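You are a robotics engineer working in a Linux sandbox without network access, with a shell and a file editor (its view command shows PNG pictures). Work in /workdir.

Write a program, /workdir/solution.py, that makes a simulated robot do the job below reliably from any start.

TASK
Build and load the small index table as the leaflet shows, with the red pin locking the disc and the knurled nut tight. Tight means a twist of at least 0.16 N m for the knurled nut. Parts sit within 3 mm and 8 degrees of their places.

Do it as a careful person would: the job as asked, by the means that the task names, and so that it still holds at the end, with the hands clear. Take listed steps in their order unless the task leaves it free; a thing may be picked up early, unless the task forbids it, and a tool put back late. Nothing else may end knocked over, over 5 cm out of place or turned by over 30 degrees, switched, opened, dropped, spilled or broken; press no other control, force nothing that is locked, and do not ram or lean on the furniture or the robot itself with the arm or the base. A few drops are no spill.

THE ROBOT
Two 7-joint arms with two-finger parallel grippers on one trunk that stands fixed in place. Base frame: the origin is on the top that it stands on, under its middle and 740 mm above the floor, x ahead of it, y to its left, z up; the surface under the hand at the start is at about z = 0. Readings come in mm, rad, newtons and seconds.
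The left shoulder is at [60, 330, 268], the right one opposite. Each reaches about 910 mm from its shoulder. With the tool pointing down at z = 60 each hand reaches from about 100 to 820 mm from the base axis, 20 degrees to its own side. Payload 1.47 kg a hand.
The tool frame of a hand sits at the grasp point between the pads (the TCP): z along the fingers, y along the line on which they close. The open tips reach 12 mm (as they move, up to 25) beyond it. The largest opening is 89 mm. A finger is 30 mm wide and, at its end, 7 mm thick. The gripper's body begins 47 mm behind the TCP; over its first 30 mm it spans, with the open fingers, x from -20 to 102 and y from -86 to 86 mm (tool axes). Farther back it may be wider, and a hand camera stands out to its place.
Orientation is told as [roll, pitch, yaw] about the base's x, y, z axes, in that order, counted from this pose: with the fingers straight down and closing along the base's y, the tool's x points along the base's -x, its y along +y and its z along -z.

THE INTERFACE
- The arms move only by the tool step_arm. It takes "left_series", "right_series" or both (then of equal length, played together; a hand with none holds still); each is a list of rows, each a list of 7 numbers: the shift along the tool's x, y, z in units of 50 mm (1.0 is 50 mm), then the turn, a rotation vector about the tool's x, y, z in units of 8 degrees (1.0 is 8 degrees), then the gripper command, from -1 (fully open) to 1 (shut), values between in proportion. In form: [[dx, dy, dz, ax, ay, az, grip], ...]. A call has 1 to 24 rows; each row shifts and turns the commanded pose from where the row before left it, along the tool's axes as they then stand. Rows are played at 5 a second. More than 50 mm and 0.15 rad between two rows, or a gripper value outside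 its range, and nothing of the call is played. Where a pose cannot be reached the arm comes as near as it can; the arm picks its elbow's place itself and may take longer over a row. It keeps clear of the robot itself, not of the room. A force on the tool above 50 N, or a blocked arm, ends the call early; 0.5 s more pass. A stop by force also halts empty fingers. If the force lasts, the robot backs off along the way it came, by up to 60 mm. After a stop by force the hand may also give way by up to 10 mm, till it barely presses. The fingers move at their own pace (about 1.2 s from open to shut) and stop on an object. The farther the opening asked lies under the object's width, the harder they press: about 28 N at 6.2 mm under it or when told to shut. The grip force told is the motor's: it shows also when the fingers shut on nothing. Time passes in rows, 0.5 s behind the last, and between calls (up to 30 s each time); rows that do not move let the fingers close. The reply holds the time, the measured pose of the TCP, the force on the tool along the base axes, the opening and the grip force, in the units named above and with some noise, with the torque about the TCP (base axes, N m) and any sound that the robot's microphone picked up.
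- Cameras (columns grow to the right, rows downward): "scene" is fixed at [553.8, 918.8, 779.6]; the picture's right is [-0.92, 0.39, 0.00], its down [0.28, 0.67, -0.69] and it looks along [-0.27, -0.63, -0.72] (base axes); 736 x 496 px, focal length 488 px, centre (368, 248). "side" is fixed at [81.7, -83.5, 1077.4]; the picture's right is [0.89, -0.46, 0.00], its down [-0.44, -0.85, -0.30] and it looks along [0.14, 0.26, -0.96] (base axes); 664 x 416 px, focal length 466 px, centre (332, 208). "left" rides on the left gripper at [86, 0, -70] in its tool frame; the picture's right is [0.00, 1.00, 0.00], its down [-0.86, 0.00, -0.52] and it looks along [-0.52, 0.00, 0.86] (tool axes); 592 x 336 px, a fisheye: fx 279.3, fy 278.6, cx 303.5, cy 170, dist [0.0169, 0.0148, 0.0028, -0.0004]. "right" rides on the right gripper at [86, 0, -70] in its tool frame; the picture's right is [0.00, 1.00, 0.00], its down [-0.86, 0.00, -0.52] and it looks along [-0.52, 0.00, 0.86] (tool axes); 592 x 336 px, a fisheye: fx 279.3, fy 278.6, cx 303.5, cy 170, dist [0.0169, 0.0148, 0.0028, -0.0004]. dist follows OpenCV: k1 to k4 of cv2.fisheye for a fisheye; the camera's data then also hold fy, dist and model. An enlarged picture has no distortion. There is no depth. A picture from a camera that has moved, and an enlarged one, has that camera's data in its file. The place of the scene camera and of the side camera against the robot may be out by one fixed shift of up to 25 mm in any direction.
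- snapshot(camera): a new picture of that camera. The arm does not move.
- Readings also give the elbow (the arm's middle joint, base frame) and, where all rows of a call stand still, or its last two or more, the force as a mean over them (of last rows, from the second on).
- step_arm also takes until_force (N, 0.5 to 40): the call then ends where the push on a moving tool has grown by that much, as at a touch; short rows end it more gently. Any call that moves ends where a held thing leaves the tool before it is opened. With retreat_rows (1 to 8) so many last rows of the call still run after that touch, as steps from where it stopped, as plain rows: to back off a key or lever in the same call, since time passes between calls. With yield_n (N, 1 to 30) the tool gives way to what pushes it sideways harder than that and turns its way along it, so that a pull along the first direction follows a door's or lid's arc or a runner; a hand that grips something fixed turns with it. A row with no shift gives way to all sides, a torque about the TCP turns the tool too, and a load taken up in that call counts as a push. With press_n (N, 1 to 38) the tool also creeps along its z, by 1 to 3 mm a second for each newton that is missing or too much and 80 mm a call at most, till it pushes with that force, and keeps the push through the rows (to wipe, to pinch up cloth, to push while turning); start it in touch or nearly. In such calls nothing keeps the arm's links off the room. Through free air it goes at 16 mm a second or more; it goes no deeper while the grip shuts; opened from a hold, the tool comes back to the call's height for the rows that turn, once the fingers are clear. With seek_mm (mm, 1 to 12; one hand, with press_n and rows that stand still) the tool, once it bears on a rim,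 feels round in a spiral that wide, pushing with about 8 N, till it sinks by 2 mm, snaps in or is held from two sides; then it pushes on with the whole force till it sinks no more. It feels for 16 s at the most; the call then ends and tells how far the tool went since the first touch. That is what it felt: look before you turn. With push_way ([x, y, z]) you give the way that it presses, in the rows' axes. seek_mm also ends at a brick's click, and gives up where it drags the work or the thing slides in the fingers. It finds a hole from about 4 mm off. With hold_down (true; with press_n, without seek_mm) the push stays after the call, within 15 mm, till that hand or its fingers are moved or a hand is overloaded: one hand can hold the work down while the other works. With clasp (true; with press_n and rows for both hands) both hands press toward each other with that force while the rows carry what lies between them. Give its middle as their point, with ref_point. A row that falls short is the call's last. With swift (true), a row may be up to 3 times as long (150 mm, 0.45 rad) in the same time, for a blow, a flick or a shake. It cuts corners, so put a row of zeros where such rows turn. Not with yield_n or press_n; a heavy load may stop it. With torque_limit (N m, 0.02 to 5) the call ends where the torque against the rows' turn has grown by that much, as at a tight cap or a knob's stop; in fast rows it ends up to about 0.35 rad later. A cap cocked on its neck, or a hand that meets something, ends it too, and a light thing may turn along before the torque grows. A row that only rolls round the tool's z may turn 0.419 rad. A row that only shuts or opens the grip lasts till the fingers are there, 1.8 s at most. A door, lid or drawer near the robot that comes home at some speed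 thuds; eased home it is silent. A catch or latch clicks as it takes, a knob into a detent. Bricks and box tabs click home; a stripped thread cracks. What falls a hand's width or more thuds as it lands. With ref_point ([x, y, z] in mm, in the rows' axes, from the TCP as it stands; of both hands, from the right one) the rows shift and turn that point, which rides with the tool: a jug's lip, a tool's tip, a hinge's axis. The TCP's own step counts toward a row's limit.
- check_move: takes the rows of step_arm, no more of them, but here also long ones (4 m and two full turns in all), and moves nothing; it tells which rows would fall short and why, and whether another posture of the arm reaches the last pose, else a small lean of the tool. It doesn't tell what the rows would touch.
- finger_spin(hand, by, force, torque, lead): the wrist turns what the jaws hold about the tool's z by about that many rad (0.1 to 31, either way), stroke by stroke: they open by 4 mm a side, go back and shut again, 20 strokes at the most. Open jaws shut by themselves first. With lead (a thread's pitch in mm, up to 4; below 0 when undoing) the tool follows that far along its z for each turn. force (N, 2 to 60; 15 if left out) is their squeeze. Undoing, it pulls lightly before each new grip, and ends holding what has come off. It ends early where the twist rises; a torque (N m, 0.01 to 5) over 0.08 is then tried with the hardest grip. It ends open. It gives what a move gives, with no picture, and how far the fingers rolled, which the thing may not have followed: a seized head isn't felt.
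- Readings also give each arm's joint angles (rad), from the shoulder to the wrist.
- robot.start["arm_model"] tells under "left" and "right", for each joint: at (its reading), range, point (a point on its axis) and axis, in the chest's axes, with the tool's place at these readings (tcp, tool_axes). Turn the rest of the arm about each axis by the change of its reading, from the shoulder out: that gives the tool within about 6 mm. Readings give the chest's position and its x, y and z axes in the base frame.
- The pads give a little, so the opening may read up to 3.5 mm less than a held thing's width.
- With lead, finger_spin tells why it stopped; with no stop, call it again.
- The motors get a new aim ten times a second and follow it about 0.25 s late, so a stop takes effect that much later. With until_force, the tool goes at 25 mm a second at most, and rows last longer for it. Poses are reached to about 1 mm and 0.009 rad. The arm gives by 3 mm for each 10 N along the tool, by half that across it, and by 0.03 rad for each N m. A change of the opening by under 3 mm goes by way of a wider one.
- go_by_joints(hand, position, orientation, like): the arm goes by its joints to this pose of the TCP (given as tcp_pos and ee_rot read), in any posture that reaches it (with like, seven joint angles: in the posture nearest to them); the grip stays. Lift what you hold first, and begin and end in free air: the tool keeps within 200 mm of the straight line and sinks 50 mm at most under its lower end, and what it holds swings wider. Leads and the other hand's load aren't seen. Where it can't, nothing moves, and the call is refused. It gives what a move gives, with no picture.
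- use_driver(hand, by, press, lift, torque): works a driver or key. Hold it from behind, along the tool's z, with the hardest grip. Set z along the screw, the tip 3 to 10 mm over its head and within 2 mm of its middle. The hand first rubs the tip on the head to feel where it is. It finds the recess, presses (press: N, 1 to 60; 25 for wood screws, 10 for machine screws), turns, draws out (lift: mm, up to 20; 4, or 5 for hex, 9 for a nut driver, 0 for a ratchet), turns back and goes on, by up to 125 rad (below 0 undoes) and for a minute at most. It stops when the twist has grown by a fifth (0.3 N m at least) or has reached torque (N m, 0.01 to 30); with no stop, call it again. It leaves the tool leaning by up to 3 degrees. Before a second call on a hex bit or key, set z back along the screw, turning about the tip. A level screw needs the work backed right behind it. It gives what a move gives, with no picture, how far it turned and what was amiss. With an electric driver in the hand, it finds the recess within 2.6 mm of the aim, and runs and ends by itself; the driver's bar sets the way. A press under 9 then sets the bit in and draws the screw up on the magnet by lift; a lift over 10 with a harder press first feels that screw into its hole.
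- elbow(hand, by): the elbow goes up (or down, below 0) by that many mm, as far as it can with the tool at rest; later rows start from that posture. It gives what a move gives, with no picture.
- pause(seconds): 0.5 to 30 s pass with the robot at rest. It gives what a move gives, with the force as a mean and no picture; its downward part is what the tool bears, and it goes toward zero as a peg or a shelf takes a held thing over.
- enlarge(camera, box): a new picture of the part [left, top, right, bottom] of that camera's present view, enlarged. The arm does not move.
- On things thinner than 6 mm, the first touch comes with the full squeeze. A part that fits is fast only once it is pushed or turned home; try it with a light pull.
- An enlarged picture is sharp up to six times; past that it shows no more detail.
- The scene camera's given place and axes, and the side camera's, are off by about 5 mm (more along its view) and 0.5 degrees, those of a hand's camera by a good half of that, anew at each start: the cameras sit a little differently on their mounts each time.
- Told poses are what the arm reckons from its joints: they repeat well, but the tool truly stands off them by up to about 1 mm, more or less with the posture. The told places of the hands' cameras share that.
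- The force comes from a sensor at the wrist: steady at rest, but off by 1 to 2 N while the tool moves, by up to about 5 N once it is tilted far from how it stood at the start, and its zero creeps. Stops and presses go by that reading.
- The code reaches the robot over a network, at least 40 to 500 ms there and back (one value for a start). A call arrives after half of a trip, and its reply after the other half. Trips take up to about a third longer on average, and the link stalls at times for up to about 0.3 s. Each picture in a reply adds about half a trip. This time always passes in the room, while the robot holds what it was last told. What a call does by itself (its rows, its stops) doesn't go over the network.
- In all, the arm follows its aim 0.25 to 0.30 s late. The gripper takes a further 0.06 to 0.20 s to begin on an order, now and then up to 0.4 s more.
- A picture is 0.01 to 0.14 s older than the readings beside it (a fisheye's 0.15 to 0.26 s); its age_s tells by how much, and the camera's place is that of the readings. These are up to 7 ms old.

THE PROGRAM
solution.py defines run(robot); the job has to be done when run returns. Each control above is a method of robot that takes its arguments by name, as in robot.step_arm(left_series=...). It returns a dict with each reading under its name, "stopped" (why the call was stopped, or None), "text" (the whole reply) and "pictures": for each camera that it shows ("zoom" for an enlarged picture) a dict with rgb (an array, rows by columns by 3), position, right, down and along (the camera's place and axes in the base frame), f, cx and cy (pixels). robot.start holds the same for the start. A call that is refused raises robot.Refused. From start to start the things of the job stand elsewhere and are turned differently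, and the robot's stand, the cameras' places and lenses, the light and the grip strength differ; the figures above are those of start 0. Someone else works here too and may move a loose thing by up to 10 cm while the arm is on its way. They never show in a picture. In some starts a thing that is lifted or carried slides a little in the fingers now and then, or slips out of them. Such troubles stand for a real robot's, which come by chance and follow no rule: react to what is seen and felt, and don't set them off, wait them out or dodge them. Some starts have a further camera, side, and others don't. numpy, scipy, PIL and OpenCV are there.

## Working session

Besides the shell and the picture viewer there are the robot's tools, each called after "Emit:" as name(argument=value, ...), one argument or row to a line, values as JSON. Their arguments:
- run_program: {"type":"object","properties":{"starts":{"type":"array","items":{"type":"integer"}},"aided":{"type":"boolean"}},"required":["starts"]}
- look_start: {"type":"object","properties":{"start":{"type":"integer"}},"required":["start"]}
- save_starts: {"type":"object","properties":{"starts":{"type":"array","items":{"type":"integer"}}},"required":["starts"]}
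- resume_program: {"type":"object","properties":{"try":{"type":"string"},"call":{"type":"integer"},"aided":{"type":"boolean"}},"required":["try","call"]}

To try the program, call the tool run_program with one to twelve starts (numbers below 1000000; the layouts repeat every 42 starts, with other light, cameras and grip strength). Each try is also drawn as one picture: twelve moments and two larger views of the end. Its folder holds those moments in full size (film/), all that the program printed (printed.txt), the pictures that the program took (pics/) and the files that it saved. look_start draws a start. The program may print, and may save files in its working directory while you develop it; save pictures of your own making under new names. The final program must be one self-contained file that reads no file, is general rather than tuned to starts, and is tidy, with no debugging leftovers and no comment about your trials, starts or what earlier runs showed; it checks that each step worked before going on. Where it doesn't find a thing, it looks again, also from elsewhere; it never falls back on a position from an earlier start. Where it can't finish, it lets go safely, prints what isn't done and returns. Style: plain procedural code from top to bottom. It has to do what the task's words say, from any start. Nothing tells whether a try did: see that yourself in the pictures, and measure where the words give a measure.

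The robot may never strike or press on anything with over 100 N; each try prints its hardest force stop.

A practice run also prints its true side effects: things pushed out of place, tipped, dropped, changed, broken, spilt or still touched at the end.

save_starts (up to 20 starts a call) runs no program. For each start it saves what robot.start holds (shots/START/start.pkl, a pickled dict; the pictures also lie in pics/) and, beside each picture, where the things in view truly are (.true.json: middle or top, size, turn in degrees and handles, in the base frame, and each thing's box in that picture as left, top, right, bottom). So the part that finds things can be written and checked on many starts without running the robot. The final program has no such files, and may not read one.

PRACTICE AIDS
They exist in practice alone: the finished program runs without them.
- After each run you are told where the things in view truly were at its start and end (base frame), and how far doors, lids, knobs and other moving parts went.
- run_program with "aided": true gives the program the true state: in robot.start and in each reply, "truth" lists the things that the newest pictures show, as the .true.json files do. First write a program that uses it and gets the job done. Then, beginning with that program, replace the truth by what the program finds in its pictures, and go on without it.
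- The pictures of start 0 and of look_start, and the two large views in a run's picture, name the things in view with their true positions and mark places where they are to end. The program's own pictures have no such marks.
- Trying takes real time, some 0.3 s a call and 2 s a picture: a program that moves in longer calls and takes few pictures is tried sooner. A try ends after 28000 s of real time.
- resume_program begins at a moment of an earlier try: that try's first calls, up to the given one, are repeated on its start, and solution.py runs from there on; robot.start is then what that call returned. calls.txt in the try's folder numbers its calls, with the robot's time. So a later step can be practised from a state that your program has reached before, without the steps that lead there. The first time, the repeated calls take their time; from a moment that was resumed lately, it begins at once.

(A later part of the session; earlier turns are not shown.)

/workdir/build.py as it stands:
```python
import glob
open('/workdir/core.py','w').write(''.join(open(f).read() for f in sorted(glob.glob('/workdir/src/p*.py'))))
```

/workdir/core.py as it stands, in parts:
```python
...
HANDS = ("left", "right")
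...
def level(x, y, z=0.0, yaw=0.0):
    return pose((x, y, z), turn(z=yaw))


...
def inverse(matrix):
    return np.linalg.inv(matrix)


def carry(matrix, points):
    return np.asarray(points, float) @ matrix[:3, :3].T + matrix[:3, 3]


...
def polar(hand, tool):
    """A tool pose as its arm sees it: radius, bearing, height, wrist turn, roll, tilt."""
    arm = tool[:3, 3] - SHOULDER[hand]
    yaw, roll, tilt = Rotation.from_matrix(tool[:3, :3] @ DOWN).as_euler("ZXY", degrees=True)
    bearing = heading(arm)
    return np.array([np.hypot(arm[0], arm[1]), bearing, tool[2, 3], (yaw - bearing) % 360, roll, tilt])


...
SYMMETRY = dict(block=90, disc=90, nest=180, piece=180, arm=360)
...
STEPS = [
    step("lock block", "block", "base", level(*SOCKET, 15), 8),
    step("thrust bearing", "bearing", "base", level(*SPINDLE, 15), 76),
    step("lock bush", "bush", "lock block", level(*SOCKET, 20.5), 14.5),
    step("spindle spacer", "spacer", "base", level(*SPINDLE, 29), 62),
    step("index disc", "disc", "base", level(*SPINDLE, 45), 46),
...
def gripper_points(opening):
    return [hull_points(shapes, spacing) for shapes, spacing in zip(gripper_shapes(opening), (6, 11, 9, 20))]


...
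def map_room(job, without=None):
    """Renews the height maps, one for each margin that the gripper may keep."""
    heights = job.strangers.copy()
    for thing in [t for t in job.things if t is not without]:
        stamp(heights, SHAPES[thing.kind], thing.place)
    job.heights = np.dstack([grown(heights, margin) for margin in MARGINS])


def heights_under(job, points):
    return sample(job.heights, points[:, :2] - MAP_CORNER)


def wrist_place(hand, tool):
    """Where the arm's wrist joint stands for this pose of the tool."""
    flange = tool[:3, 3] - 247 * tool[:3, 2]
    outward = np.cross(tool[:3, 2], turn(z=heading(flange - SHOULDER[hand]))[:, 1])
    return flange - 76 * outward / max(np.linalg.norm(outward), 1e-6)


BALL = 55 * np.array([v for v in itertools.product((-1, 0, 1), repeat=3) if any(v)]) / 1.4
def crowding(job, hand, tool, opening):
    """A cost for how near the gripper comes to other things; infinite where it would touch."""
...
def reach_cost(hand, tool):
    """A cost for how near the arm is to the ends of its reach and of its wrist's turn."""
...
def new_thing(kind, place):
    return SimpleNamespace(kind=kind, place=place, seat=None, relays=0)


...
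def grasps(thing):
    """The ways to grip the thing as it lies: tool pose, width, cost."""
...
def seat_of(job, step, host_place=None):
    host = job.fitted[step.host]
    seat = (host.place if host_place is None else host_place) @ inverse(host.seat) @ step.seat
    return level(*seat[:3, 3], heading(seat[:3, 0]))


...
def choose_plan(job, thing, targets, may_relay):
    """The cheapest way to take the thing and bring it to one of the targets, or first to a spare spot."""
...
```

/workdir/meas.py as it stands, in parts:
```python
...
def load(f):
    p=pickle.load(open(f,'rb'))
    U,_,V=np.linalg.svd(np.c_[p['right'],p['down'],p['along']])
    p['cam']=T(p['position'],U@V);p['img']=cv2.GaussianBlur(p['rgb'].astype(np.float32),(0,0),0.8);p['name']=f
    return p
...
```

```bash
cd /workdir && cat src/p4_move.py src/p5_look.py src/p6_plan.py
```

```text
# ------------------------------------------------------------------ moving

def told_pose(reply, hand):
    axes = Rotation.from_euler("xyz", reply[hand + "_ee_rot"]).as_matrix() @ DOWN
    return pose(reply[hand + "_tcp_pos"], axes)


def note(job, hand, reply):
    """Keeps the commanded pose in step with the arm; tells whether it got where it was sent."""
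    job.reply = reply
    told, aim = told_pose(reply, hand), job.aim[hand]
    arrived = not reply["stopped"] and apart(told, aim) < 4 and angle_between(told, aim) < 2
    job.aim[hand] = blend(aim, told, 0.4) if arrived else told
    return arrived


def blend(a, b, share):
    step = Rotation.from_matrix(a[:3, :3].T @ b[:3, :3]).as_rotvec(degrees=True)
    return pose(a[:3, 3] + share * (b[:3, 3] - a[:3, 3]), a[:3, :3] @ turn(*step * share))


def rows_through(start, poses, grip, step=40.0, swing=7.5):
    """Rows for step_arm through these poses, and the pose that each row ends in."""
    rows, ends = [], [start]
    for goal in poses:
        begin = ends[-1]
        count = int(max(apart(begin, goal) / step, angle_between(begin, goal) / swing)) + 1
        for k in range(1, count + 1):
            ends.append(blend(begin, goal, k / count))
            change = inverse(ends[-2]) @ ends[-1]
            spin = Rotation.from_matrix(change[:3, :3]).as_rotvec(degrees=True)
            rows.append([float(v) for v in (*change[:3, 3] / 50, *spin / 8, grip)])
    return rows, ends[1:]


def move(job, hand, poses, step=40.0, **guard):
    """Moves through the poses and comes to rest; False where the arm stopped or fell short."""
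    rows, ends = rows_through(job.aim[hand], list(poses) + [poses[-1]] * 2, job.grip[hand], step)
    for first in range(0, len(rows), 24):
        reply = job.robot.step_arm(**{hand + "_series": rows[first:first + 24]}, **guard)
        job.aim[hand] = ends[first:first + 24][-1]
        if first + 24 < len(rows) and not reply["stopped"] and apart(told_pose(reply, hand), job.aim[hand]) < 4:
            continue
        if not note(job, hand, reply):
            return False
    return True


def stand(job, hand, rows=2, **options):
    """Plays rows that stand still, for the fingers to move or the tool to press."""
    job.reply = job.robot.step_arm(**{hand + "_series": [[0.0] * 6 + [job.grip[hand]]] * rows}, **options)
    if options:
        job.aim[hand] = told_pose(job.reply, hand)
    return job.reply


def set_fingers(job, hand, opening):
    job.opening[hand], job.grip[hand] = opening, grip_command(opening)
    return stand(job, hand)[hand + "_width"]


def park_pose(hand):
    return from_polar(hand, [380, 75 * SIDE[hand], 330, 180, 0, 0])


def park_by_joints(job, hand):
    """Brings an arm that stands in free air to its side, in its natural posture."""
    goal = park_pose(hand)
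    angles = Rotation.from_matrix(goal[:3, :3] @ DOWN).as_euler("xyz")
    reply = job.robot.go_by_joints(hand=hand, position=goal[:3, 3].tolist(), orientation=angles.tolist(),
                                   like=PARK_JOINTS)
    job.reply, job.aim[hand] = reply, told_pose(reply, hand)


def sweep(hand, start, goal):
    """Poses from start to goal round the shoulder, without the wrist passing its stop."""
    a, b = polar(hand, start), polar(hand, goal)
    wide_a, wide_b = a.copy(), b.copy()
    if abs(a[3] - b[3]) > 15 or abs(a[1] - b[1]) > 15 or abs(a[5] - b[5]) > 8:
        wide_a[0], wide_b[0] = np.clip([a[0], b[0]], 260, 420 if abs(a[1] - b[1]) > 15 else 700)
    poses = [start]
    for u, v in ((a, wide_a), (wide_a, wide_b), (wide_b, b)):
        d = v - u
        length = np.linalg.norm([d[0], np.radians(d[1]) * max(u[0], v[0]), d[2]])
        count = int(np.ceil(max(length / 28, np.hypot(d[1] + d[3], d[5]) / 7, abs(d[4]) / 7) - 1e-6))
        poses += [from_polar(hand, u + d * k / count) for k in range(1, count + 1)]
    return poses


def travel(job, hand, goal, load=None):
    """Goes to the goal, or to as far above it as is safe, passing over whatever stands in the way."""
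    poses = sweep(hand, job.aim[hand], goal)
    floor = np.array([p[2, 3] + headroom(job, hand, p, job.opening[hand], load) for p in poses])
    index = np.arange(len(poses))
    heights = (ndimage.maximum_filter1d(floor, 3) - 25 * abs(index[:, None] - index)).max(1)
    path = [shifted(p, z=min(h, 450) - p[2, 3]) for p, h in zip([*poses, goal], [*heights, floor[-1]])]
    return move(job, hand, path, 40 if load is None else 30)


def use(job, hand):
    """Gets the other arm out of this one's way."""
    other = HANDS[1 - HANDS.index(hand)]
    if apart(job.aim[other], park_pose(other)) > 20:
        park(job, other)
    job.hand = hand


def park(job, hand):
    travel(job, hand, park_pose(hand))
    if job.aim[hand][2, 3] > 250:
        park_by_joints(job, hand)


def reach_cost(hand, tool):
    """A cost for how near the arm is to the ends of its reach and of its wrist's turn."""
    _, bearing, _, wrist, _, tilt = polar(hand, tool)
    span, wrist = np.linalg.norm(wrist_place(hand, tool) - SHOULDER[hand]), min(wrist, 360 - wrist)
    if not 120 < span < 643 or wrist < 14 or abs(bearing) > 150 or abs(tilt) > 81:
        return np.inf
    return max(0, span - 560) / 40 + max(0, 190 - span) / 20 + max(0, 60 - wrist) / 25


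def reachable(job, hand, tool, opening, above=60):
    """Asks the robot whether the arm can come to this pose from above."""
    use(job, hand)
    start = job.aim[hand]
    poses = sweep(hand, shifted(start, z=max(0, 120 - start[2, 3])), shifted(tool, z=above))
    poses = [poses[k] for k in np.unique(np.linspace(0, len(poses) - 1, 22).round().astype(int))]
    rows, _ = rows_through(start, poses + [tool], grip_command(opening), 1e6, 1e6)
    try:
        return "every row is in reach" in job.robot.check_move(**{hand + "_series": rows})["text"]
    except job.robot.Refused:
        return False


def photo(job, hand, box):
    """An enlarged picture from a hand camera, with the tool's pose at that moment."""
    picture = job.robot.enlarge(camera=hand, box=[int(v) for v in box])["pictures"]["zoom"]
    u, _, v = np.linalg.svd(np.column_stack([picture["right"], picture["down"], picture["along"]]))
    told = pose(picture["position"], u @ v)
    return SimpleNamespace(
        hand=hand, tool=told @ inverse(MOUNT), camera=told @ inverse(MOUNT) @ job.mount[hand],
        image=cv2.GaussianBlur(np.asarray(picture["rgb"], np.float32), (0, 0), 0.8),
        focal=float(picture["f"]), centre=np.array([picture["cx"], picture["cy"]]) - 0.5)


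def photo_of(job, hand, points, margin):
    """An enlarged picture that holds these points with a margin round each."""
    rays = carry(inverse(job.aim[hand] @ job.mount[hand]), points)
    distance = np.linalg.norm(rays, axis=1)
    across = np.maximum(np.hypot(rays[:, 0], rays[:, 1]), 1e-6)
    pixels = rays[:, :2] * (280 * np.arctan2(across, rays[:, 2]) / across)[:, None] + [303.5, 170]
    room = 280 * np.arctan(margin / distance)[:, None]
    low, high = (pixels - room).min(0), (pixels + room).max(0)
    size = int(np.clip((high - low).max(), 100, 300))
    corner = np.clip((low + high - size) / 2, 0, [592 - size, 336 - size]).astype(int)
    return photo(job, hand, [*corner, *corner + size])


# ------------------------------------------------------------------ looking round

def overhead(point, height, yaw, tilt=20):
    """The tool's pose that has its camera this high over the point."""
    axes = tool_axes(yaw, tilt)
    return pose(np.array([point[0], point[1], height]) - axes @ MOUNT[:3, 3], axes)


def survey(job, shift=0.0):
    """Pictures of the whole bench from above."""
    views = []
    for hand, stations in (("right", (-470, -215)), ("left", (790, 540, 290, 40))):
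        use(job, hand)
        job.opening[hand], job.grip[hand] = FULL_OPEN, -1.0
        for y in stations:
            travel(job, hand, overhead((340 - abs(shift) / 2, y + shift), 500, -90 * SIDE[hand]))
            views += [photo(job, hand, (left, 0, left + 220, 220)) for left in (112, 275)]
    return views


def new_thing(kind, place):
    return SimpleNamespace(kind=kind, place=place, seat=None, relays=0)


def is_taken(job, kind, place, others):
    """Whether this sighting is one of the other things, or was found false before."""
    here = middle(kind, place)[:2]
    return (any(np.linalg.norm(here - middle(t.kind, t.place)[:2]) < 0.6 * RADIUS[t.kind] for t in others)
            or any(k == kind and np.linalg.norm(here - xy) < 15 for k, xy in job.false_sightings))


def take_stock(job, views):
    """Lists the loose things that the survey shows and maps everything else on the bench."""
    for view in views:
        view.camera = view.tool @ job.mount[view.hand]
    fitted = list(job.fitted.values())
    wanted = {kind: count - sum(t.kind == kind for t in fitted) for kind, count in COUNT.items()}
    found = [entry for view in views for entry in detect(view, [kind for kind in wanted if wanted[kind]])]
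    job.things = fitted.copy()
    for _, kind, place in best_guesses(found):
        if wanted[kind] and not is_taken(job, kind, place, fitted):
            wanted[kind] -= 1
            job.things.append(new_thing(kind, place))
    job.strangers = map_strangers(views, job.things)
    map_room(job)


def viewpoints(job, hand, point, heights_and_wrists):
    """Goes to each pose over the point that the arm can reach, and yields there."""
    bearing = heading(point - SHOULDER[hand])
    for height, wrist, tilt, aside in heights_and_wrists:
        tool = overhead(point, height, bearing + wrist, tilt)
        tool = tool @ pose(((tilt - 20) * height / 160, aside, 0))
        if (reach_cost(hand, tool) < 2.5 and headroom(job, hand, tool, FULL_OPEN) < 60
                and reachable(job, hand, tool, FULL_OPEN, 0) and travel(job, hand, tool)):
            yield


def calibrate(job, hand):
    """Finds how the hand's camera truly sits, from several views of the largest thing in easy reach."""
    radii = [np.linalg.norm(t.place[:2, 3] - SHOULDER[hand][:2]) for t in job.things]
    near = [(RADIUS[t.kind] - max(0, r - 560) - max(0, 220 - r), k) for k, (t, r) in enumerate(zip(job.things, radii))
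            if r < 720 and RADIUS[t.kind] > 20]
    if not near:
        return
    thing, views = job.things[max(near)[1]], []
    low, centre = max(170, 2.1 * RADIUS[thing.kind]), middle(thing.kind, thing.place) * [1, 1, 0]
    plan = [(low, 65, 0, 0), (low + 60, 115, 15, 70), (low, 160, 0, 0), (low + 60, 205, 15, -70), (low, 250, 0, 0),
            (low, 295, 0, 0)]
    for _ in viewpoints(job, hand, centre, plan):
        views.append(photo_of(job, hand, [centre], RADIUS[thing.kind] + 12))
    seen = [on_bench(view, thing.kind, thing.place, (9, 7, 5, 4, 3, 2, 1.5)) for view in views]
    views = [view for view, (_, score) in zip(views, seen) if score > 0.5]
    if len(views) < 2:
        return
    spread = np.r_[3, 3, 3, 0.4, 0.4, 0.4, 10, 10, 0.1, 0.01, 0.01, 3, [0.5, 0.5, 0.5, 0.1, 0.1, 0.1] * len(views)]
    total, start = np.zeros(len(spread)), thing.place
    starts = [place for place, score in seen if score > 0.5]
    for k, span in enumerate((1.5, 2, 1.5, 1.2, 1.0, 0.8, 0.8)):
        job.mount[hand] = MOUNT @ pose(total[:3], turn(*total[3:6]))
        thing.place = twisted(pose(centre), total[6:12]) @ start
        rows, offsets = [], []
        for n, view in enumerate(views):
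            own = slice(12 + 6 * n, 18 + 6 * n)
            view.camera = view.tool @ pose(total[own][:3], turn(*total[own][3:])) @ job.mount[hand]
            matched = thing.place if k else starts[n]
            points, offset, ways, contrast = match_edges(view, thing.kind, matched,
                                                         [finger_screen(view.tool, FULL_OPEN)], span)
            offset = offset + ((points - carry(thing.place @ inverse(matched), points)) * ways).sum(1)
            block = np.zeros((len(points), len(spread)))
            block[:, :6], block[:, own] = -twist_rows(points, ways, view.camera), -twist_rows(points, ways, view.tool)
            block[:, 6:12] = twist_rows(points, ways, pose(centre))
            rows.append(block[contrast > 1.5])
            offsets.append(offset[contrast > 1.5])
        total += robust_step(np.vstack(rows), np.concatenate(offsets), spread, total, span)
    job.mount[hand] = MOUNT @ pose(total[:3], turn(*total[3:6]))


def look_again(job, thing, hands=HANDS):
    """Looks from higher up round the place where the thing was; True if it is found there."""
    point, others = middle(thing.kind, thing.place), [t for t in job.things if t is not thing and t.seat is None]
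    height = 480 if RADIUS[thing.kind] > 60 else 360
    for hand in sorted(hands, key=lambda h: abs(np.linalg.norm(point[:2] - SHOULDER[h][:2]) - 380)):
        plan = [(height, wrist, 20, 0) for wrist in (180, 120, 240, 70, 290)]
        for count, _ in enumerate(viewpoints(job, hand, point, plan)):
            view = photo(job, hand, (188, 0, 418, 230))
            for score, kind, place in best_guesses(detect(view, [thing.kind])):
                if score > 0.58 and not is_taken(job, kind, place, others):
                    thing.place = place
                    return True
            if count:
                return False
    return False


def look_at(job, hand, tool, point, radius, load=None, also=()):
    """Hovers near this pose of the tool, backing off so that the camera looks steeply on the point."""
    ahead = turn(z=polar(hand, tool)[[1, 3]].sum()) @ [-1, 0, 0]
    lens = tool[:3, :3] @ MOUNT[:3, 3]
    tool = shifted(tool, z=max(0, point[2] + max(95, 2.2 * radius) - tool[2, 3] - lens[2]))
    for back in (50, 25, 0):
        there = shifted(tool, *-ahead * np.clip(lens @ ahead - 36, 0, back))
        there = shifted(there, z=headroom(job, hand, there, job.opening[hand], load))
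        x, _, z = carry(inverse(there), point) - MOUNT[:3, 3]
        if not back or -x > 0.8 * radius and reach_cost(hand, there) < 4 and reachable(job, hand, there, job.opening[hand], 0):
            break
    if not travel(job, hand, there, load):
        return None
    return photo_of(job, hand, [point, *(carry(job.aim[hand], p) for p in also)], radius)


def screens_for(job, view, thing):
    """What may hide the thing in this view: the fingers and the things round it."""
    near = [t for t in job.things if t is not thing and t is not job.held
            and np.linalg.norm(middle(t.kind, t.place) - view.camera[:3, 3]) < 320]
    return [finger_screen(view.tool, job.opening[view.hand])] + [(SHAPES[t.kind], t.place) for t in near]


def best_fit(view, kind, places, spread, screens, frame, enough):
    """Fits from one first guess after another, until a fit is good enough."""
    best = places[0], 0.0
    for place in places:
        best = max(best, fit(view, kind, place, spread, screens, frame=frame), key=lambda result: result[1])
        if best[1] > enough:
            break
    return best


def around(place, steps=(4, 8)):
    return [place] + [shifted(place, r * np.cos(t), r * np.sin(t)) for r in steps for t in np.arange(6) * np.pi / 3]


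# ------------------------------------------------------------------ choosing a grasp

def grasps(thing):
    """The ways to grip the thing as it lies: tool pose, width, cost."""
    spec, place = GRIPS[thing.kind], thing.place
    point, found = carry(place, spec.point), []
    if place[2, 2] > 0.9:
        depth, leans = spec.point[2] - spec.low, [(0, 0), (-15, 7), (15, 7), (-25, 7), (25, 7)]
        ways = [(heading(place[:3, 0]) + (angle or 0) - 90 + yaw, width) for angle, width in spec.widths.items()
                for yaw in range(0, 360, 15 if angle is None else 180)]
    else:
        depth = min(spec.widths[None] / 2 - 2, 9)
        leans = [(0, 0), (-10, -2), (-15, -2), (-20, -2), (-15, 7), (15, 7), (-25, 7), (25, 7)]
        ways = [(heading(place[:3, 2]) + yaw, spec.widths[None]) for yaw in (0, 180)]
    for (yaw, width), (tilt, bias), slide in itertools.product(ways, leans, spec.slides):
        axes, low_side = tool_axes(yaw, tilt), -np.sign(tilt)
        inside = (depth + (15 - bias) * low_side * axes[2, 0]) / -axes[2, 2]
        if inside >= 3 and not (slide and tilt):
            tool = pose(point - axes @ [bias * low_side + slide, 0, finger_reach(width) - inside], axes)
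            found.append((tool, width, abs(tilt) / 10 * (bias > 0) + abs(slide) / 12))
    return found


def seat_of(job, step, host_place=None):
    host = job.fitted[step.host]
    seat = (host.place if host_place is None else host_place) @ inverse(host.seat) @ step.seat
    return level(*seat[:3, 3], heading(seat[:3, 0]))


def spare_spots(job, thing, hand):
    """Free places on the bench from which this hand can easily take the thing, with their costs."""
    room = ndimage.distance_transform_edt(job.heights[::4, ::4, 0] <= 0) * 4
    spots = []
    for x, y in itertools.product(range(130, 520, 15), range(-560, 800, 15)):
        free = sample(room, (np.array([x, y]) - MAP_CORNER) / 4) - RADIUS[thing.kind]
        radii = {h: np.hypot(x - SHOULDER[h][0], y - SHOULDER[h][1]) for h in HANDS}
        if free > 14 and 220 < radii[hand] < 660:
            way = np.linalg.norm([x, y] - thing.place[:2, 3])
            spots.append((max(0, 55 - free) / 10 + max(0, radii[hand] - 520) / 40 + max(0, 290 - radii[hand]) / 30
                          + way / 400, x, y, radii))
    chosen = []
    for giver in HANDS:
        mine = []
        for cost, x, y, radii in sorted(spots, key=lambda s: s[0] + max(0, s[3][giver] - 540) / 40):
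            if len(mine) < 4 and 220 < radii[giver] < 680 and all(np.hypot(x - u, y - v) > 50 for _, u, v in mine):
                mine.append((cost, x, y))
        chosen += mine
    rest = shifted(thing.place, *-middle(thing.kind, thing.place) * [1, 1, 0])
    rest = shifted(rest, z=-carry(rest, HULL[thing.kind])[:, 2].min())
    return [(level(x, y, 0, yaw) @ rest, cost) for cost, x, y in chosen for yaw in range(0, 360, 30)]


def choose_plan(job, thing, targets, may_relay):
    """The cheapest way to take the thing and bring it to one of the targets, or first to a spare spot."""
    map_room(job, without=thing)
    stops, plans = {}, []

    def stop(hand, tool, opening):
        key = (hand, opening, *np.round(tool[:3].ravel() * 20 + 0.013).astype(int))
        if key not in stops:
            cost = reach_cost(hand, tool)
            cost += crowding(job, hand, tool, opening) if cost < np.inf else 0
            cost += 6 * sum(h == hand and apart(tool, t) < 25 and angle_between(tool, t) < 20 for h, t in job.mishaps)
            stops[key] = SimpleNamespace(hand=hand, tool=tool, opening=opening, cost=cost, checked=False)
        return stops[key]

    for hand, (tool, width, cost) in itertools.product(HANDS, grasps(thing)):
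        pick, held = stop(hand, tool, width + 11), inverse(tool) @ thing.place
        for target, extra in targets if may_relay or pick.cost < np.inf else []:
            drop = stop(hand, target @ inverse(held), width + 2 * GRIPS[thing.kind].gap)
            plans.append(SimpleNamespace(hand=hand, thing=thing, width=width, held=held, pick=pick, drop=drop,
                                         target=target, cost=cost, extra=extra + 0.4 * (hand != job.hand), relay=False))
    for _ in range(150 if plans else 0):
        direct = min(plans, key=lambda p: p.pick.cost + p.drop.cost + 2 * p.cost + p.extra)
        first, last = min(plans, key=lambda p: p.pick.cost + p.cost), min(plans, key=lambda p: p.drop.cost + 2 * p.cost)
        price = direct.pick.cost + direct.drop.cost + 2 * direct.cost
        relay = may_relay and first.pick.cost + first.cost + last.drop.cost + 2 * last.cost + 4 < price
        if not relay and price == np.inf:
            return None
        unsure = [s for s in ([last.drop, first.pick] if relay else [direct.pick, direct.drop]) if not s.checked]
        if unsure:
            unsure[0].checked = True
            if not reachable(job, unsure[0].hand, unsure[0].tool, unsure[0].opening):
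                unsure[0].cost = np.inf
        elif not relay:
            return direct
        else:
            plan, may_relay = choose_plan(job, thing, spare_spots(job, thing, last.hand), False), False
            if plan:
                plan.relay = True
                return plan
    return None
```

```bash
cd /workdir && cat src/p7_act.py; cat t2.py t.py col.py viz.py
```

```text
# ------------------------------------------------------------------ handling a part

def height_over(job, hand, tool):
    return told_pose(job.reply, hand)[2, 3] - tool[2, 3]


def sink(job, hand, tool, extra=0.0, step=2.0, force=8.0):
    """Goes straight down to the height of this pose, or until it touches; gives the height left."""
    here = job.aim[hand]
    move(job, hand, [shifted(here, z=tool[2, 3] + extra - here[2, 3])], step, until_force=force)
    return height_over(job, hand, tool)


def rise(job, hand, by):
    move(job, hand, [shifted(job.aim[hand], z=by)], 12)


def holds(job, plan):
    return abs(job.reply[plan.hand + "_width"] - plan.width + 1.5) < 3.2


def load_of(plan):
    return carry(plan.held, HULL[plan.thing.kind])


def forget(job, thing):
    """Gives a thing up as not being where it was thought, unless a wider look finds it."""
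    map_room(job)
    if not look_again(job, thing):
        job.things.remove(thing)


def take(job, plan):
    """Looks at the part, grips it and lifts it. False if that is to be planned anew."""
    hand, thing = plan.hand, plan.thing
    use(job, hand)
    map_room(job)
    job.opening[hand], job.grip[hand] = plan.pick.opening, grip_command(plan.pick.opening)
    centre = middle(thing.kind, thing.place)
    view = look_at(job, hand, plan.pick.tool, centre, RADIUS[thing.kind] + 14)
    if view is None:
        job.mishaps.append((hand, plan.pick.tool))
        return False
    place, score = best_fit(view, thing.kind, around(thing.place), [5, 5, 0.5, 0.01, 0.01, 5],
                            screens_for(job, view, thing), pose(centre), 0.62)
    if score < 0.5:
        forget(job, thing)
        return False
    place = shifted(place, z=thing.place[2, 3] - place[2, 3])
    moved = np.linalg.norm(middle(thing.kind, place) - centre) > 5 or angle_between(place, thing.place) > 8
    thing.place = place
    if moved:
        return False
    tool = place @ inverse(plan.held)
    if not travel(job, hand, tool) or sink(job, hand, tool, step=4, force=6) > 2:
        job.mishaps.append((hand, plan.pick.tool))
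        rise(job, hand, 30)
        return False
    job.opening[hand], job.grip[hand] = plan.width, 1.0
    stand(job, hand, 3)
    if not holds(job, plan):
        job.mishaps.append((hand, plan.pick.tool))
        let_go(job, hand, plan.width + 16)
        return False
    job.held = thing
    map_room(job, without=thing)
    rise(job, hand, 14)
    return True


def let_go(job, hand, opening):
    job.held = None
    set_fingers(job, hand, opening)
    rise(job, hand, 20)


def mind_the_drop(job, plan):
    """If the part has left the fingers, looks for it below them."""
    if holds(job, plan):
        return False
    thing, job.held = plan.thing, None
    here = middle(thing.kind, job.aim[plan.hand] @ plan.held) - middle(thing.kind, thing.place)
    thing.place = shifted(thing.place, *here[:2])
    print(f"The {thing.kind} slipped out of the fingers; looking for it.")
    job.opening[plan.hand], job.grip[plan.hand] = FULL_OPEN, -1.0
    forget(job, thing)
    return True


def put_down(job, plan, target):
    """Stands the held part on the bench."""
    hand, tool = plan.hand, target @ inverse(plan.held)
    arrived = travel(job, hand, tool, load_of(plan))
    if mind_the_drop(job, plan):
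        return
    if not arrived and apart(target, plan.thing.place) > 1:
        job.mishaps.append((hand, plan.drop.tool))
        return put_down(job, plan, plan.thing.place)
    sink(job, hand, tool, 12, step=4, force=6)
    sink(job, hand, tool, -2, step=1.5, force=5)
    place = told_pose(job.reply, hand) @ plan.held
    plan.thing.place = shifted(target, *(place - target)[:2, 3])
    let_go(job, hand, plan.width + 11)
    map_room(job)


def measure_held(job, view, plan):
    """Finds how the part truly sits in the fingers."""
    kind, expected = plan.thing.kind, view.tool @ plan.held
    frame = pose(carry(expected, GRIPS[kind].point), view.tool[:3, :3])
    screens = [finger_screen(view.tool, plan.width)]
    place, score = fit(view, kind, expected, [1.5, 1, 0.5, 0.03, 0.03, 1.5], screens, frame=frame)
    guesses = [shifted(expected, z=-drop) for drop in (0, 3, 6, 9)]
    slid, better = best_fit(view, kind, guesses, [3, 1, 4, 0.3, 3, 3], screens, frame, 0.8)
    if better > score + 0.06:
        place, score = slid, better
    if score > 0.4:
        plan.held = inverse(view.tool) @ place
    return score


def measure_seat(job, view, step, plan):
    """Finds the part that carries the seat; False if it is not where it was."""
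    host = job.fitted[step.host]
    entry = shifted(seat_of(job, step), z=step.depth)
    screens = screens_for(job, view, host)
    if job.held:
        screens.append((SHAPES[job.held.kind], view.tool @ plan.held))
    place, score = best_fit(view, host.kind, around(host.place, (3,)), [3, 3, 0.4, 0.01, 0.01, 0.7], screens,
                            pose(entry[:3, 3]), 0.6)
    seat = seat_of(job, step, place)
    if score < 0.45 or apart(seat, seat_of(job, step)) > 7:
        return False
    plan.target = seat @ inverse(seat_of(job, step)) @ plan.target
    plan.target[2, 3] = step.seat[2, 3]
    return True


def press_home(job, hand, tool, slack=1.6):
    """Lowers the held part into its seat, feeling for the way in where it catches."""
    for _ in range(3):
        if sink(job, hand, tool, -2.5) < slack:
            return True
        stand(job, hand, press_n=10, seek_mm=4, push_way=(-job.aim[hand][2, :3]).tolist())
        if height_over(job, hand, tool) < slack:
            return True
    return False


def tighten(job, plan, tool):
    """Sets the nut on its thread and spins it down until it is tight."""
    hand = plan.hand
    sink(job, hand, tool, 6, step=1.5, force=5)
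    for _ in range(8):
        job.reply = job.robot.finger_spin(hand=hand, by=25, force=15, torque=0.3, lead=1.25)
        job.aim[hand] = told_pose(job.reply, hand)
        print(height_over(job, hand, tool), job.reply["text"][:400])
        if job.reply["stopped"]:
            return True
    return False


def insert(job, plan, step):
    """Brings the held part to its seat and lets go of it there."""
    hand, kind = plan.hand, step.kind
    entry = shifted(plan.target, z=step.depth)[:3, 3]
    for _ in range(3):
        in_hand = middle(kind, plan.held)
        if kind == "disc":
            view = look_at(job, hand, plan.drop.tool, entry, 30, load_of(plan))
            view = view and photo_of(job, hand, [carry(job.aim[hand], in_hand)], 85)
        else:
            view = look_at(job, hand, plan.drop.tool, entry, max(28, RADIUS[kind]), load_of(plan), [in_hand])
        if mind_the_drop(job, plan):
            return False
        if view is None:
            break
        measure_held(job, view, plan)
        if kind != "disc" and not measure_seat(job, view, step, plan):
            job.base_in_doubt = True
            break
        tool = plan.target @ inverse(plan.held)
        ready = travel(job, hand, tool, load_of(plan)) and sink(job, hand, tool, step.depth + 4, step=4) < step.depth + 6
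        if ready and holds(job, plan) and (tighten(job, plan, tool) if kind == "nut" else press_home(job, hand, tool)):
            plan.thing.place = plan.target
            let_go(job, hand, plan.drop.opening)
            return True
        rise(job, hand, max(5, step.depth + 15 - height_over(job, hand, tool)))
    if not mind_the_drop(job, plan):
        job.mishaps.append((hand, plan.drop.tool))
        put_down(job, plan, plan.thing.place)
    return False


def is_seated(job, plan, step):
    """Looks whether the part sits where it belongs."""
    thing, centre = plan.thing, middle(plan.thing.kind, plan.target)
    map_room(job)
    view = look_at(job, plan.hand, plan.drop.tool, centre, RADIUS[thing.kind] + 8)
    if view is None:
        return True
    guesses = [shifted(plan.target, z=up) for up in (0, 4, 8)]
    place, score = best_fit(view, thing.kind, guesses, [1.5, 1.5, 2, 1, 1, 3], screens_for(job, view, thing),
                            pose(centre), 0.6)
    if score < 0.4:
        forget(job, thing)
        return False
    error = middle(thing.kind, place) - centre
    if np.linalg.norm(error[:2]) > 2.5 or error[2] > 2.5 or angle_between(place, plan.target) > 6:
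        thing.place = level(*place[:3, 3], heading(place[:3, 0]))
        return False
    seat, period = seat_of(job, step), SYMMETRY.get(thing.kind, 1)
    yaw = heading(seat[:3, 0])
    yaw += (heading(place[:3, 0]) - yaw + period / 2) % period - period / 2
    thing.place, thing.seat = level(*place[:2, 3], step.seat[2, 3], yaw), step.seat
    job.fitted[step.name] = thing
    return True


def find_base_again(job):
    """Looks for the base anew, and takes what is fitted on it along."""
    base = job.fitted["base"]
    before, job.base_in_doubt = base.place, False
    if look_again(job, base):
        for thing in [t for t in job.fitted.values() if t is not base]:
            thing.place = base.place @ inverse(before) @ thing.place


def do_step(job, step):
    """Carries out one step of the leaflet, starting it over as often as it goes wrong."""
    surveys = 0
    for _ in range(12):
        if job.base_in_doubt:
            find_base_again(job)
        loose = [t for t in job.things if t.kind == step.kind and t.seat is None]
        if not loose and surveys < 2:
            surveys += 1
            take_stock(job, survey(job, (-60, 60)[surveys % 2]))
            continue
        seat = seat_of(job, step)
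        targets = [(seat @ level(0, 0, 0, yaw), 0) for yaw in range(0, 360, SYMMETRY.get(step.kind, 15))]
        loose.sort(key=lambda t: (-t.relays, apart(t.place, seat)))
        plan = next(filter(None, (choose_plan(job, t, targets, t.relays < 3) for t in loose)), None)
        if plan is None:
            return False
        if step.kind == "disc" and not plan.relay:
            map_room(job)
            view = look_at(job, plan.hand, plan.drop.tool, carry(seat, (15, -15, 0)), 85)
            if view is None or not measure_seat(job, view, step, plan):
                job.base_in_doubt = True
                continue
        if not take(job, plan):
            continue
        if plan.relay:
            plan.thing.relays += 1
            put_down(job, plan, plan.target)
        elif insert(job, plan, step) and is_seated(job, plan, step):
            return True
    return False


def prepare(robot):
    """Looks over the bench, sets up the cameras and finds the base."""
    job = SimpleNamespace(
        robot=robot, reply=robot.start, hand=HANDS[0], held=None, things=[], fitted={}, mishaps=[],
        false_sightings=[], base_in_doubt=False, aim={h: told_pose(robot.start, h) for h in HANDS},
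        grip={h: -1.0 for h in HANDS}, opening={h: FULL_OPEN for h in HANDS}, mount={h: MOUNT for h in HANDS},
        strangers=np.zeros(MAP_SIZE, np.int16))
    map_room(job)
    for hand in HANDS:
        park_by_joints(job, hand)
    for shift in (0, 60, -60):
        views = survey(job, shift)
        take_stock(job, views)
        if any(t.kind == "base" for t in job.things):
            break
    for hand in HANDS:
        calibrate(job, hand)
    take_stock(job, views)
    for base in [t for t in job.things if t.kind == "base"]:
        base.seat, job.fitted["base"] = np.eye(4), base
    return job


def run(robot):
    job = prepare(robot)
    left = list(STEPS)
    while left and "base" in job.fitted and do_step(job, left[0]):
        print("Fitted:", left.pop(0).name)
    for hand in HANDS:
        park(job, hand)
    print("Not done: " + ", ".join(s.name for s in left) if left else "The index table is built and loaded.")
from viz import *
import core,time
core.reachable=lambda *a,**k:True
for k in (9,5):
    T,st=pickle.load(open(f'pics/room{k}.pkl','rb'))
    job=SimpleNamespace(things=[new_thing(t.kind,t.place) for t in T],strangers=st,fitted={},mishaps=[],hand='left')
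    b=[t for t in job.things if t.kind=='base'][0];b.seat=np.eye(4);job.fitted['base']=b
    for s in STEPS:
        t=[t for t in job.things if t.kind==s.kind and t.seat is None][0];seat=seat_of(job,s);t0=time.time()
        for _ in range(3):
            p=choose_plan(job,t,[(seat@level(0,0,0,y),0) for y in range(0,360,SYMMETRY.get(s.kind,15))],True)
            print(k,s.kind,'NONE' if p is None else f"{p.hand} relay={p.relay} w={p.width} pick {polar(p.hand,p.pick.tool)[[0,1,3,5]].round()} c={p.pick.cost:.1f} drop {polar(p.hand,p.drop.tool)[[0,1,3,5]].round()} c={p.drop.cost:.1f} g={p.cost:.1f}",round(time.time()-t0,1))
            if p and p.relay: t.place=p.target
            else: break
        t.place=seat;t.seat=s.seat;job.fitted[s.name]=t
from viz import *
import time,sys
ims=[]
for k in map(int,sys.argv[2:]):
    V=survey_of(k);t=time.time();F=[]
    for v in V: F+=detect(v,COUNT)
    G=best_guesses(F);T=[]
    for kind in COUNT: T+=[SimpleNamespace(kind=kind,place=P,score=s) for s,kk,P in G if kk==kind][:COUNT[kind]]
    t1=time.time();job=SimpleNamespace(things=T,strangers=map_strangers(V,T));t2=time.time();map_room(job)
    print(k,len(T),' '.join(f'{x.kind[:3]}{x.score:.2f}' for x in T if x.score<.8),np.round([t1-t,t2-t1,time.time()-t2],1))
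    pickle.dump((T,job.strangers),open(f'pics/room{k}.pkl','wb'))
    h=job.heights[...,0].T[::-1,::-1];ims.append(cv2.resize(cv2.applyColorMap((np.sqrt(np.clip(h,0,300)/300)*255).astype(np.uint8),cv2.COLORMAP_TURBO),None,fx=.4,fy=.4,interpolation=cv2.INTER_NEAREST)[...,::-1])
sheet(ims,sys.argv[1],1)
import pickle,json,glob
from core import *
NM={'index table base':'base','thrust bearing':'bearing','spindle spacer':'spacer','lock block':'block','lock bush':'bush','index disc':'disc','hub cover':'cover','nest block':'nest','test piece':'piece','sensor arm':'arm'}
def truth(k):
    T={}
    for f in glob.glob(f'/workdir/shots/{k}/pics/*.true.json'):
        for t in json.load(open(f))['things']: T[tuple(t['centre'])]=(NM[t['name']],level(*t['centre'][:2],0,t['yaw']))
    return list(T.values())
def survey_of(k):
    V=pickle.load(open(sorted(glob.glob(f'/workdir/runs/01[12]_start{k}/survey.pkl'))[0],'rb'))
    for v in V: v.image=v.image.astype(np.float32)
    return V
KS=(0,1,3,4,5,7,9,10,12,15,17)
if __name__=='__main__':
  np.set_printoptions(precision=2,suppress=True,linewidth=200)
  C={};S={}
  for k in KS:
    V=survey_of(k);tb=[]
    for v in V:
        px=v.image[::4,::4].reshape(-1,3);g=(px[:,1]-px[:,0])/(px[:,1]+5);t=np.median(px[(g>.2)&(px[:,1]>px[:,2])],0);tb.append(t)
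        for kind,P in truth(k):
            if not in_frame(v,project(v,P[None,:3,3]),40)[0]: continue
            P2,s=fit(v,kind,P,[5,5,.01,.01,.01,2],spans=(6,5,4,3,2,1.5,1,1));S.setdefault(kind,[]).append((s,apart(P,P2)))
            c=sample(v.image,project(v,carry(P2,[LOOKS[kind][2]])))[0];C.setdefault(kind,[]).append(c/t*[.62,1,.76])
    tb=np.array(tb);print(k,tb[:8].mean(0).round(),tb[8:].mean(0).round(),(tb[:,0]/tb[:,1]).std().round(3),tb[:,1].min(),tb[:,1].max())
  for kind in C:
    c=np.array(C[kind]);s=np.array(S[kind]);f=np.c_[c[:,1],c[:,0]/c[:,1],c[:,2]/c[:,1]]
    print(kind,len(c),'g,r/g,b/g',*np.percentile(f,[4,50,96],axis=0).T,'supp',np.percentile(s[:,0],[4,25,50,96]),'d',np.percentile(s[:,1],[50,96]))
from col import *
def draw(v,kind,P,screens=(),zoom=None,size=300):
    im=np.clip(v.image,0,255).astype(np.uint8);_,u,_=shown_edges(v,kind,P,screens);s=1;o=np.zeros(2)
    if zoom:
        c=project(v,middle(kind,P)[None])[0];h=int(zoom*RADIUS[kind]*v.focal/apart(v.camera,P));o=c.round()-h
        im=cv2.getRectSubPix(im,(2*h+1,2*h+1),tuple(float(x) for x in c.round()))
    s=size/im.shape[0];im=cv2.resize(im,(size,size),interpolation=cv2.INTER_CUBIC if s>1 else cv2.INTER_AREA)
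    for p in (u-o+.5)*s-.5: cv2.circle(im,tuple(int(round(x*16)) for x in np.clip(p,-1e4,1e4)),14,(255,0,255),-1,cv2.LINE_AA,4)
    return im
def sheet(ims,out,cols=5):
    ims=list(ims)
    while len(ims)%cols: ims.append(ims[0]*0)
    cv2.imwrite(out,np.vstack([np.hstack(ims[i:i+cols]) for i in range(0,len(ims),cols)])[...,::-1])
```

View /workdir/start0/pics/000_scene.png

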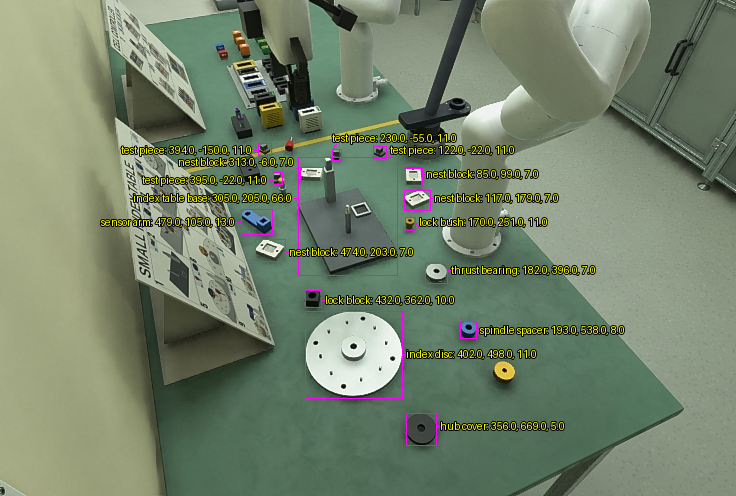

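```bash
cd /workdir && cat > t3.py <<'E'
from viz import *
import core,time,sys
np.set_printoptions(precision=1,suppress=True,linewidth=200)
core.reachable=lambda *a,**k:True
def why(job,hand,tool,opening):
    groups=[carry(tool,p) for p in gripper_points(opening)]+[wrist_place(hand,tool)+BALL]
    return [round(float((heights_under(job,p)[:,0]-(p[:,2]-r+.6)).max()),1) for p,r in zip(groups,(0,.5,1,1,1))]
for k in map(int,sys.argv[1:]):
    T,st=pickle.load(open(f'pics/room{k}.pkl','rb'))
    job=SimpleNamespace(things=[new_thing(t.kind,t.place) for t in T],strangers=st,fitted={},mishaps=[],hand='left')
    b=[t for t in job.things if t.kind=='base'][0];b.seat=np.eye(4);job.fitted['base']=b
    for s in STEPS:
        t=[t for t in job.things if t.kind==s.kind and t.seat is None][0];seat=seat_of(job,s);t0=time.time()
        tg=[(seat@level(0,0,0,y),0) for y in range(0,360,SYMMETRY.get(s.kind,15))]
        for _ in range(3):
            p=choose_plan(job,t,tg,True)
            if p is None:
                print(k,s.kind,'NONE',t.place[:2,3]);map_room(job,t)
                for nm in('pick','drop'):
                  R=[]
                  for h in HANDS:
                    for tool,w,c in grasps(t):
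                      for tl in ([tool] if nm=='pick' else [g@inverse(t.place)@tool for g,_ in tg[:4]]):
                        if reach_cost(h,tl)<99:
                            y=why(job,h,tl,w+11 if nm=='pick' else w+7);R.append((max(y),y,h,polar(h,tl).round(),crowding(job,h,tl,w+7)))
                  R.sort(key=lambda r:r[0]);print('   ',nm,len(R),R[:1])
            elif p.relay or p.pick.cost+p.drop.cost>3: print(k,s.kind,f"{p.hand} relay={p.relay} w={p.width} pick {polar(p.hand,p.pick.tool)[[0,1,3,5]].round()} c={p.pick.cost:.1f} drop {polar(p.hand,p.drop.tool)[[0,1,3,5]].round()} c={p.drop.cost:.1f} g={p.cost:.1f}",round(time.time()-t0,1))
            if p and p.relay: t.place=p.target
            else: break
        t.place=seat;t.seat=s.seat;job.fitted[s.name]=t
E
python3 build.py; ls pics/room*; OMP_NUM_THREADS=1 python3 t3.py 9 5
```

```text
pics/room0.pkl
pics/room15.pkl
pics/room17.pkl
pics/room3.pkl
pics/room5.pkl
pics/room9.pkl
9 block NONE [93.8 37.5]
    pick 24 [(19.7, [-11.3, 19.7, 4.8, -170.2, -225.7], 'left', array([295., -84.,  38., 134.,   0.,  15.]), np.float64(inf))]
    drop 96 [(-3.0, [-3.0, -46.5, -102.4, -176.4, -242.1], 'left', array([501., -64.,  50., 248.,  -0.,  -0.]), 1.0)]
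9 bearing NONE [245.3 383.8]
    pick 0 []
    drop 180 [(-4.5, [-9.3, -4.5, -99.0, -181.0, -238.7], 'left', array([478., -57.,  46., 285.,  -0.,   0.]), 1.0)]
9 bush NONE [112.9 -15.1]
    pick 44 [(24.7, [-17.3, 24.7, 17.2, -64.8, -122.6], 'left', array([349., -81.,  41.,  66.,   0.,   0.]), inf)]
    drop 176 [(-2.6, [-2.6, -46.1, -114.3, -176.3, -254.1], 'left', array([501., -64.,  62., 248.,  -0.,  -0.]), 1.0)]
9 pin NONE [ 527.7 -440.7]
    pick 16 [(15.9, [15.9, -27.6, -94.5, -157.5, -215.2], 'right', array([466.,  -9.,  27., 108.,   0.,   0.]), inf)]
    drop 52 [(-5.3, [-5.3, -5.9, -109.8, -86.9, -53.9], 'left', array([481., -64.,  80., 172.,   0.,  70.]), 3.4)]
9 nest NONE [ 348.2 -264.4]
    pick 40 [(-5.6, [-5.6, -49.1, -85.2, -175.2, -217.9], 'left', array([661., -64.,  26., 126.,   0.,   0.]), 0.0)]
    drop 80 [(4.8, [-4.8, 4.8, -146.2, -123.2, -187.9], 'left', array([544., -61.,  79., 154.,   0.,  -0.]), inf)]
9 nest left relay=False w=50 pick [616. -76.  60.   0.] c=0.0 drop [445. -65.  68.  -0.] c=4.0 g=1.6 0.1
9 piece left relay=False w=15.5 pick [577. -91. 340. -15.] c=4.2 drop [451. -63. 156. -15.] c=0.4 g=1.5 0.1
5 bush NONE [124.7 889.9]
    pick 22 [(-17.3, [-17.3, -60.8, -108.8, -190.8, -239.6], 'left', array([564.,  83.,  41., 187.,   0.,   0.]), 0.0)]
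    drop 0 []
5 spacer left relay=False w=28 pick [692.  51. 219.   0.] c=1.4 drop [251.  36. 214.  -0.] c=1.9 g=0.0 0.2
5 pin left relay=True w=22 pick [220. -44. 212. -15.] c=0.0 drop [489. -34. 202. -15.] c=0.0 g=0.0 1.1
5 nest NONE [345.6 298.6]
    pick 33 [(-5.6, [-5.6, -49.1, -40.2, -160.2, -217.9], 'left', array([286.,  -2.,  26., 271.,   0.,   0.]), 3.4)]
    drop 38 [(12.3, [12.3, 0.6, -69.7, -114.1, -260.9], 'left', array([220.,  25.,  82.,  60.,   0., -15.]), inf)]
5 nest right relay=True w=36 pick [587.  77. 124.   0.] c=0.0 drop [619.  44. 156.   0.] c=0.0 g=0.0 0.5
5 nest NONE [ 29.6 434.8]
    pick 1 [(-5.5, [-5.5, -47.5, -112.1, -147.0, -193.9], 'right', array([767.,  92.,  29., 179.,   0.,  15.]), inf)]
    drop 40 [(-4.8, [-4.8, -41.7, -49.2, -131.2, -188.9], 'left', array([291.,  44.,  79.,  41.,  -0.,   0.]), 0.4)]
5 nest left relay=False w=50 pick [205. -88. 280.   0.] c=3.0 drop [200.  50. 125.   0.] c=6.6 g=1.6 0.1
5 piece left relay=False w=11.2 pick [266. -58. 115.   0.] c=7.5 drop [219.  24. 241.  -0.] c=1.5 g=0.0 0.1
5 piece right relay=True w=15.5 pick [537.  84.  51.   0.] c=0.3 drop [510.  64.  71.   0.] c=0.0 g=0.0 0.5
5 arm NONE [423.1 414.7]
    pick 10 [(23.3, [-5.2, 23.3, -67.9, -109.0, -169.4], 'left', array([370.,   9.,  32., 267.,   0., -15.]), inf)]
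    drop 12 [(-58.2, [-94.9, -58.2, -156.0, -221.6, -331.5], 'left', array([198.,  10., 138., 255.,   0.,  25.]), 0.4)]
```

```bash
cd /workdir && OMP_NUM_THREADS=1 timeout 500 python3 t.py pics/rooms.png 9 5 && ls shots/9/pics shots/5/pics
```

```text
9 20 bas0.78 bus0.72 pin0.67 pie0.69 [18.1  0.9  0. ]
5 20 pin0.72 [28.2  0.9  0.1]
shots/5/pics:
000_left.json
000_left.png
000_left.true.json
000_right.json
000_right.png
000_right.true.json
000_scene.json
000_scene.png
000_scene.true.json
000_side.json
000_side.png
000_side.true.json

shots/9/pics:
000_left.json
000_left.png
000_left.true.json
000_right.json
000_right.png
000_right.true.json
000_scene.json
000_scene.png
000_scene.true.json
000_side.json
000_side.png
000_side.true.json
```

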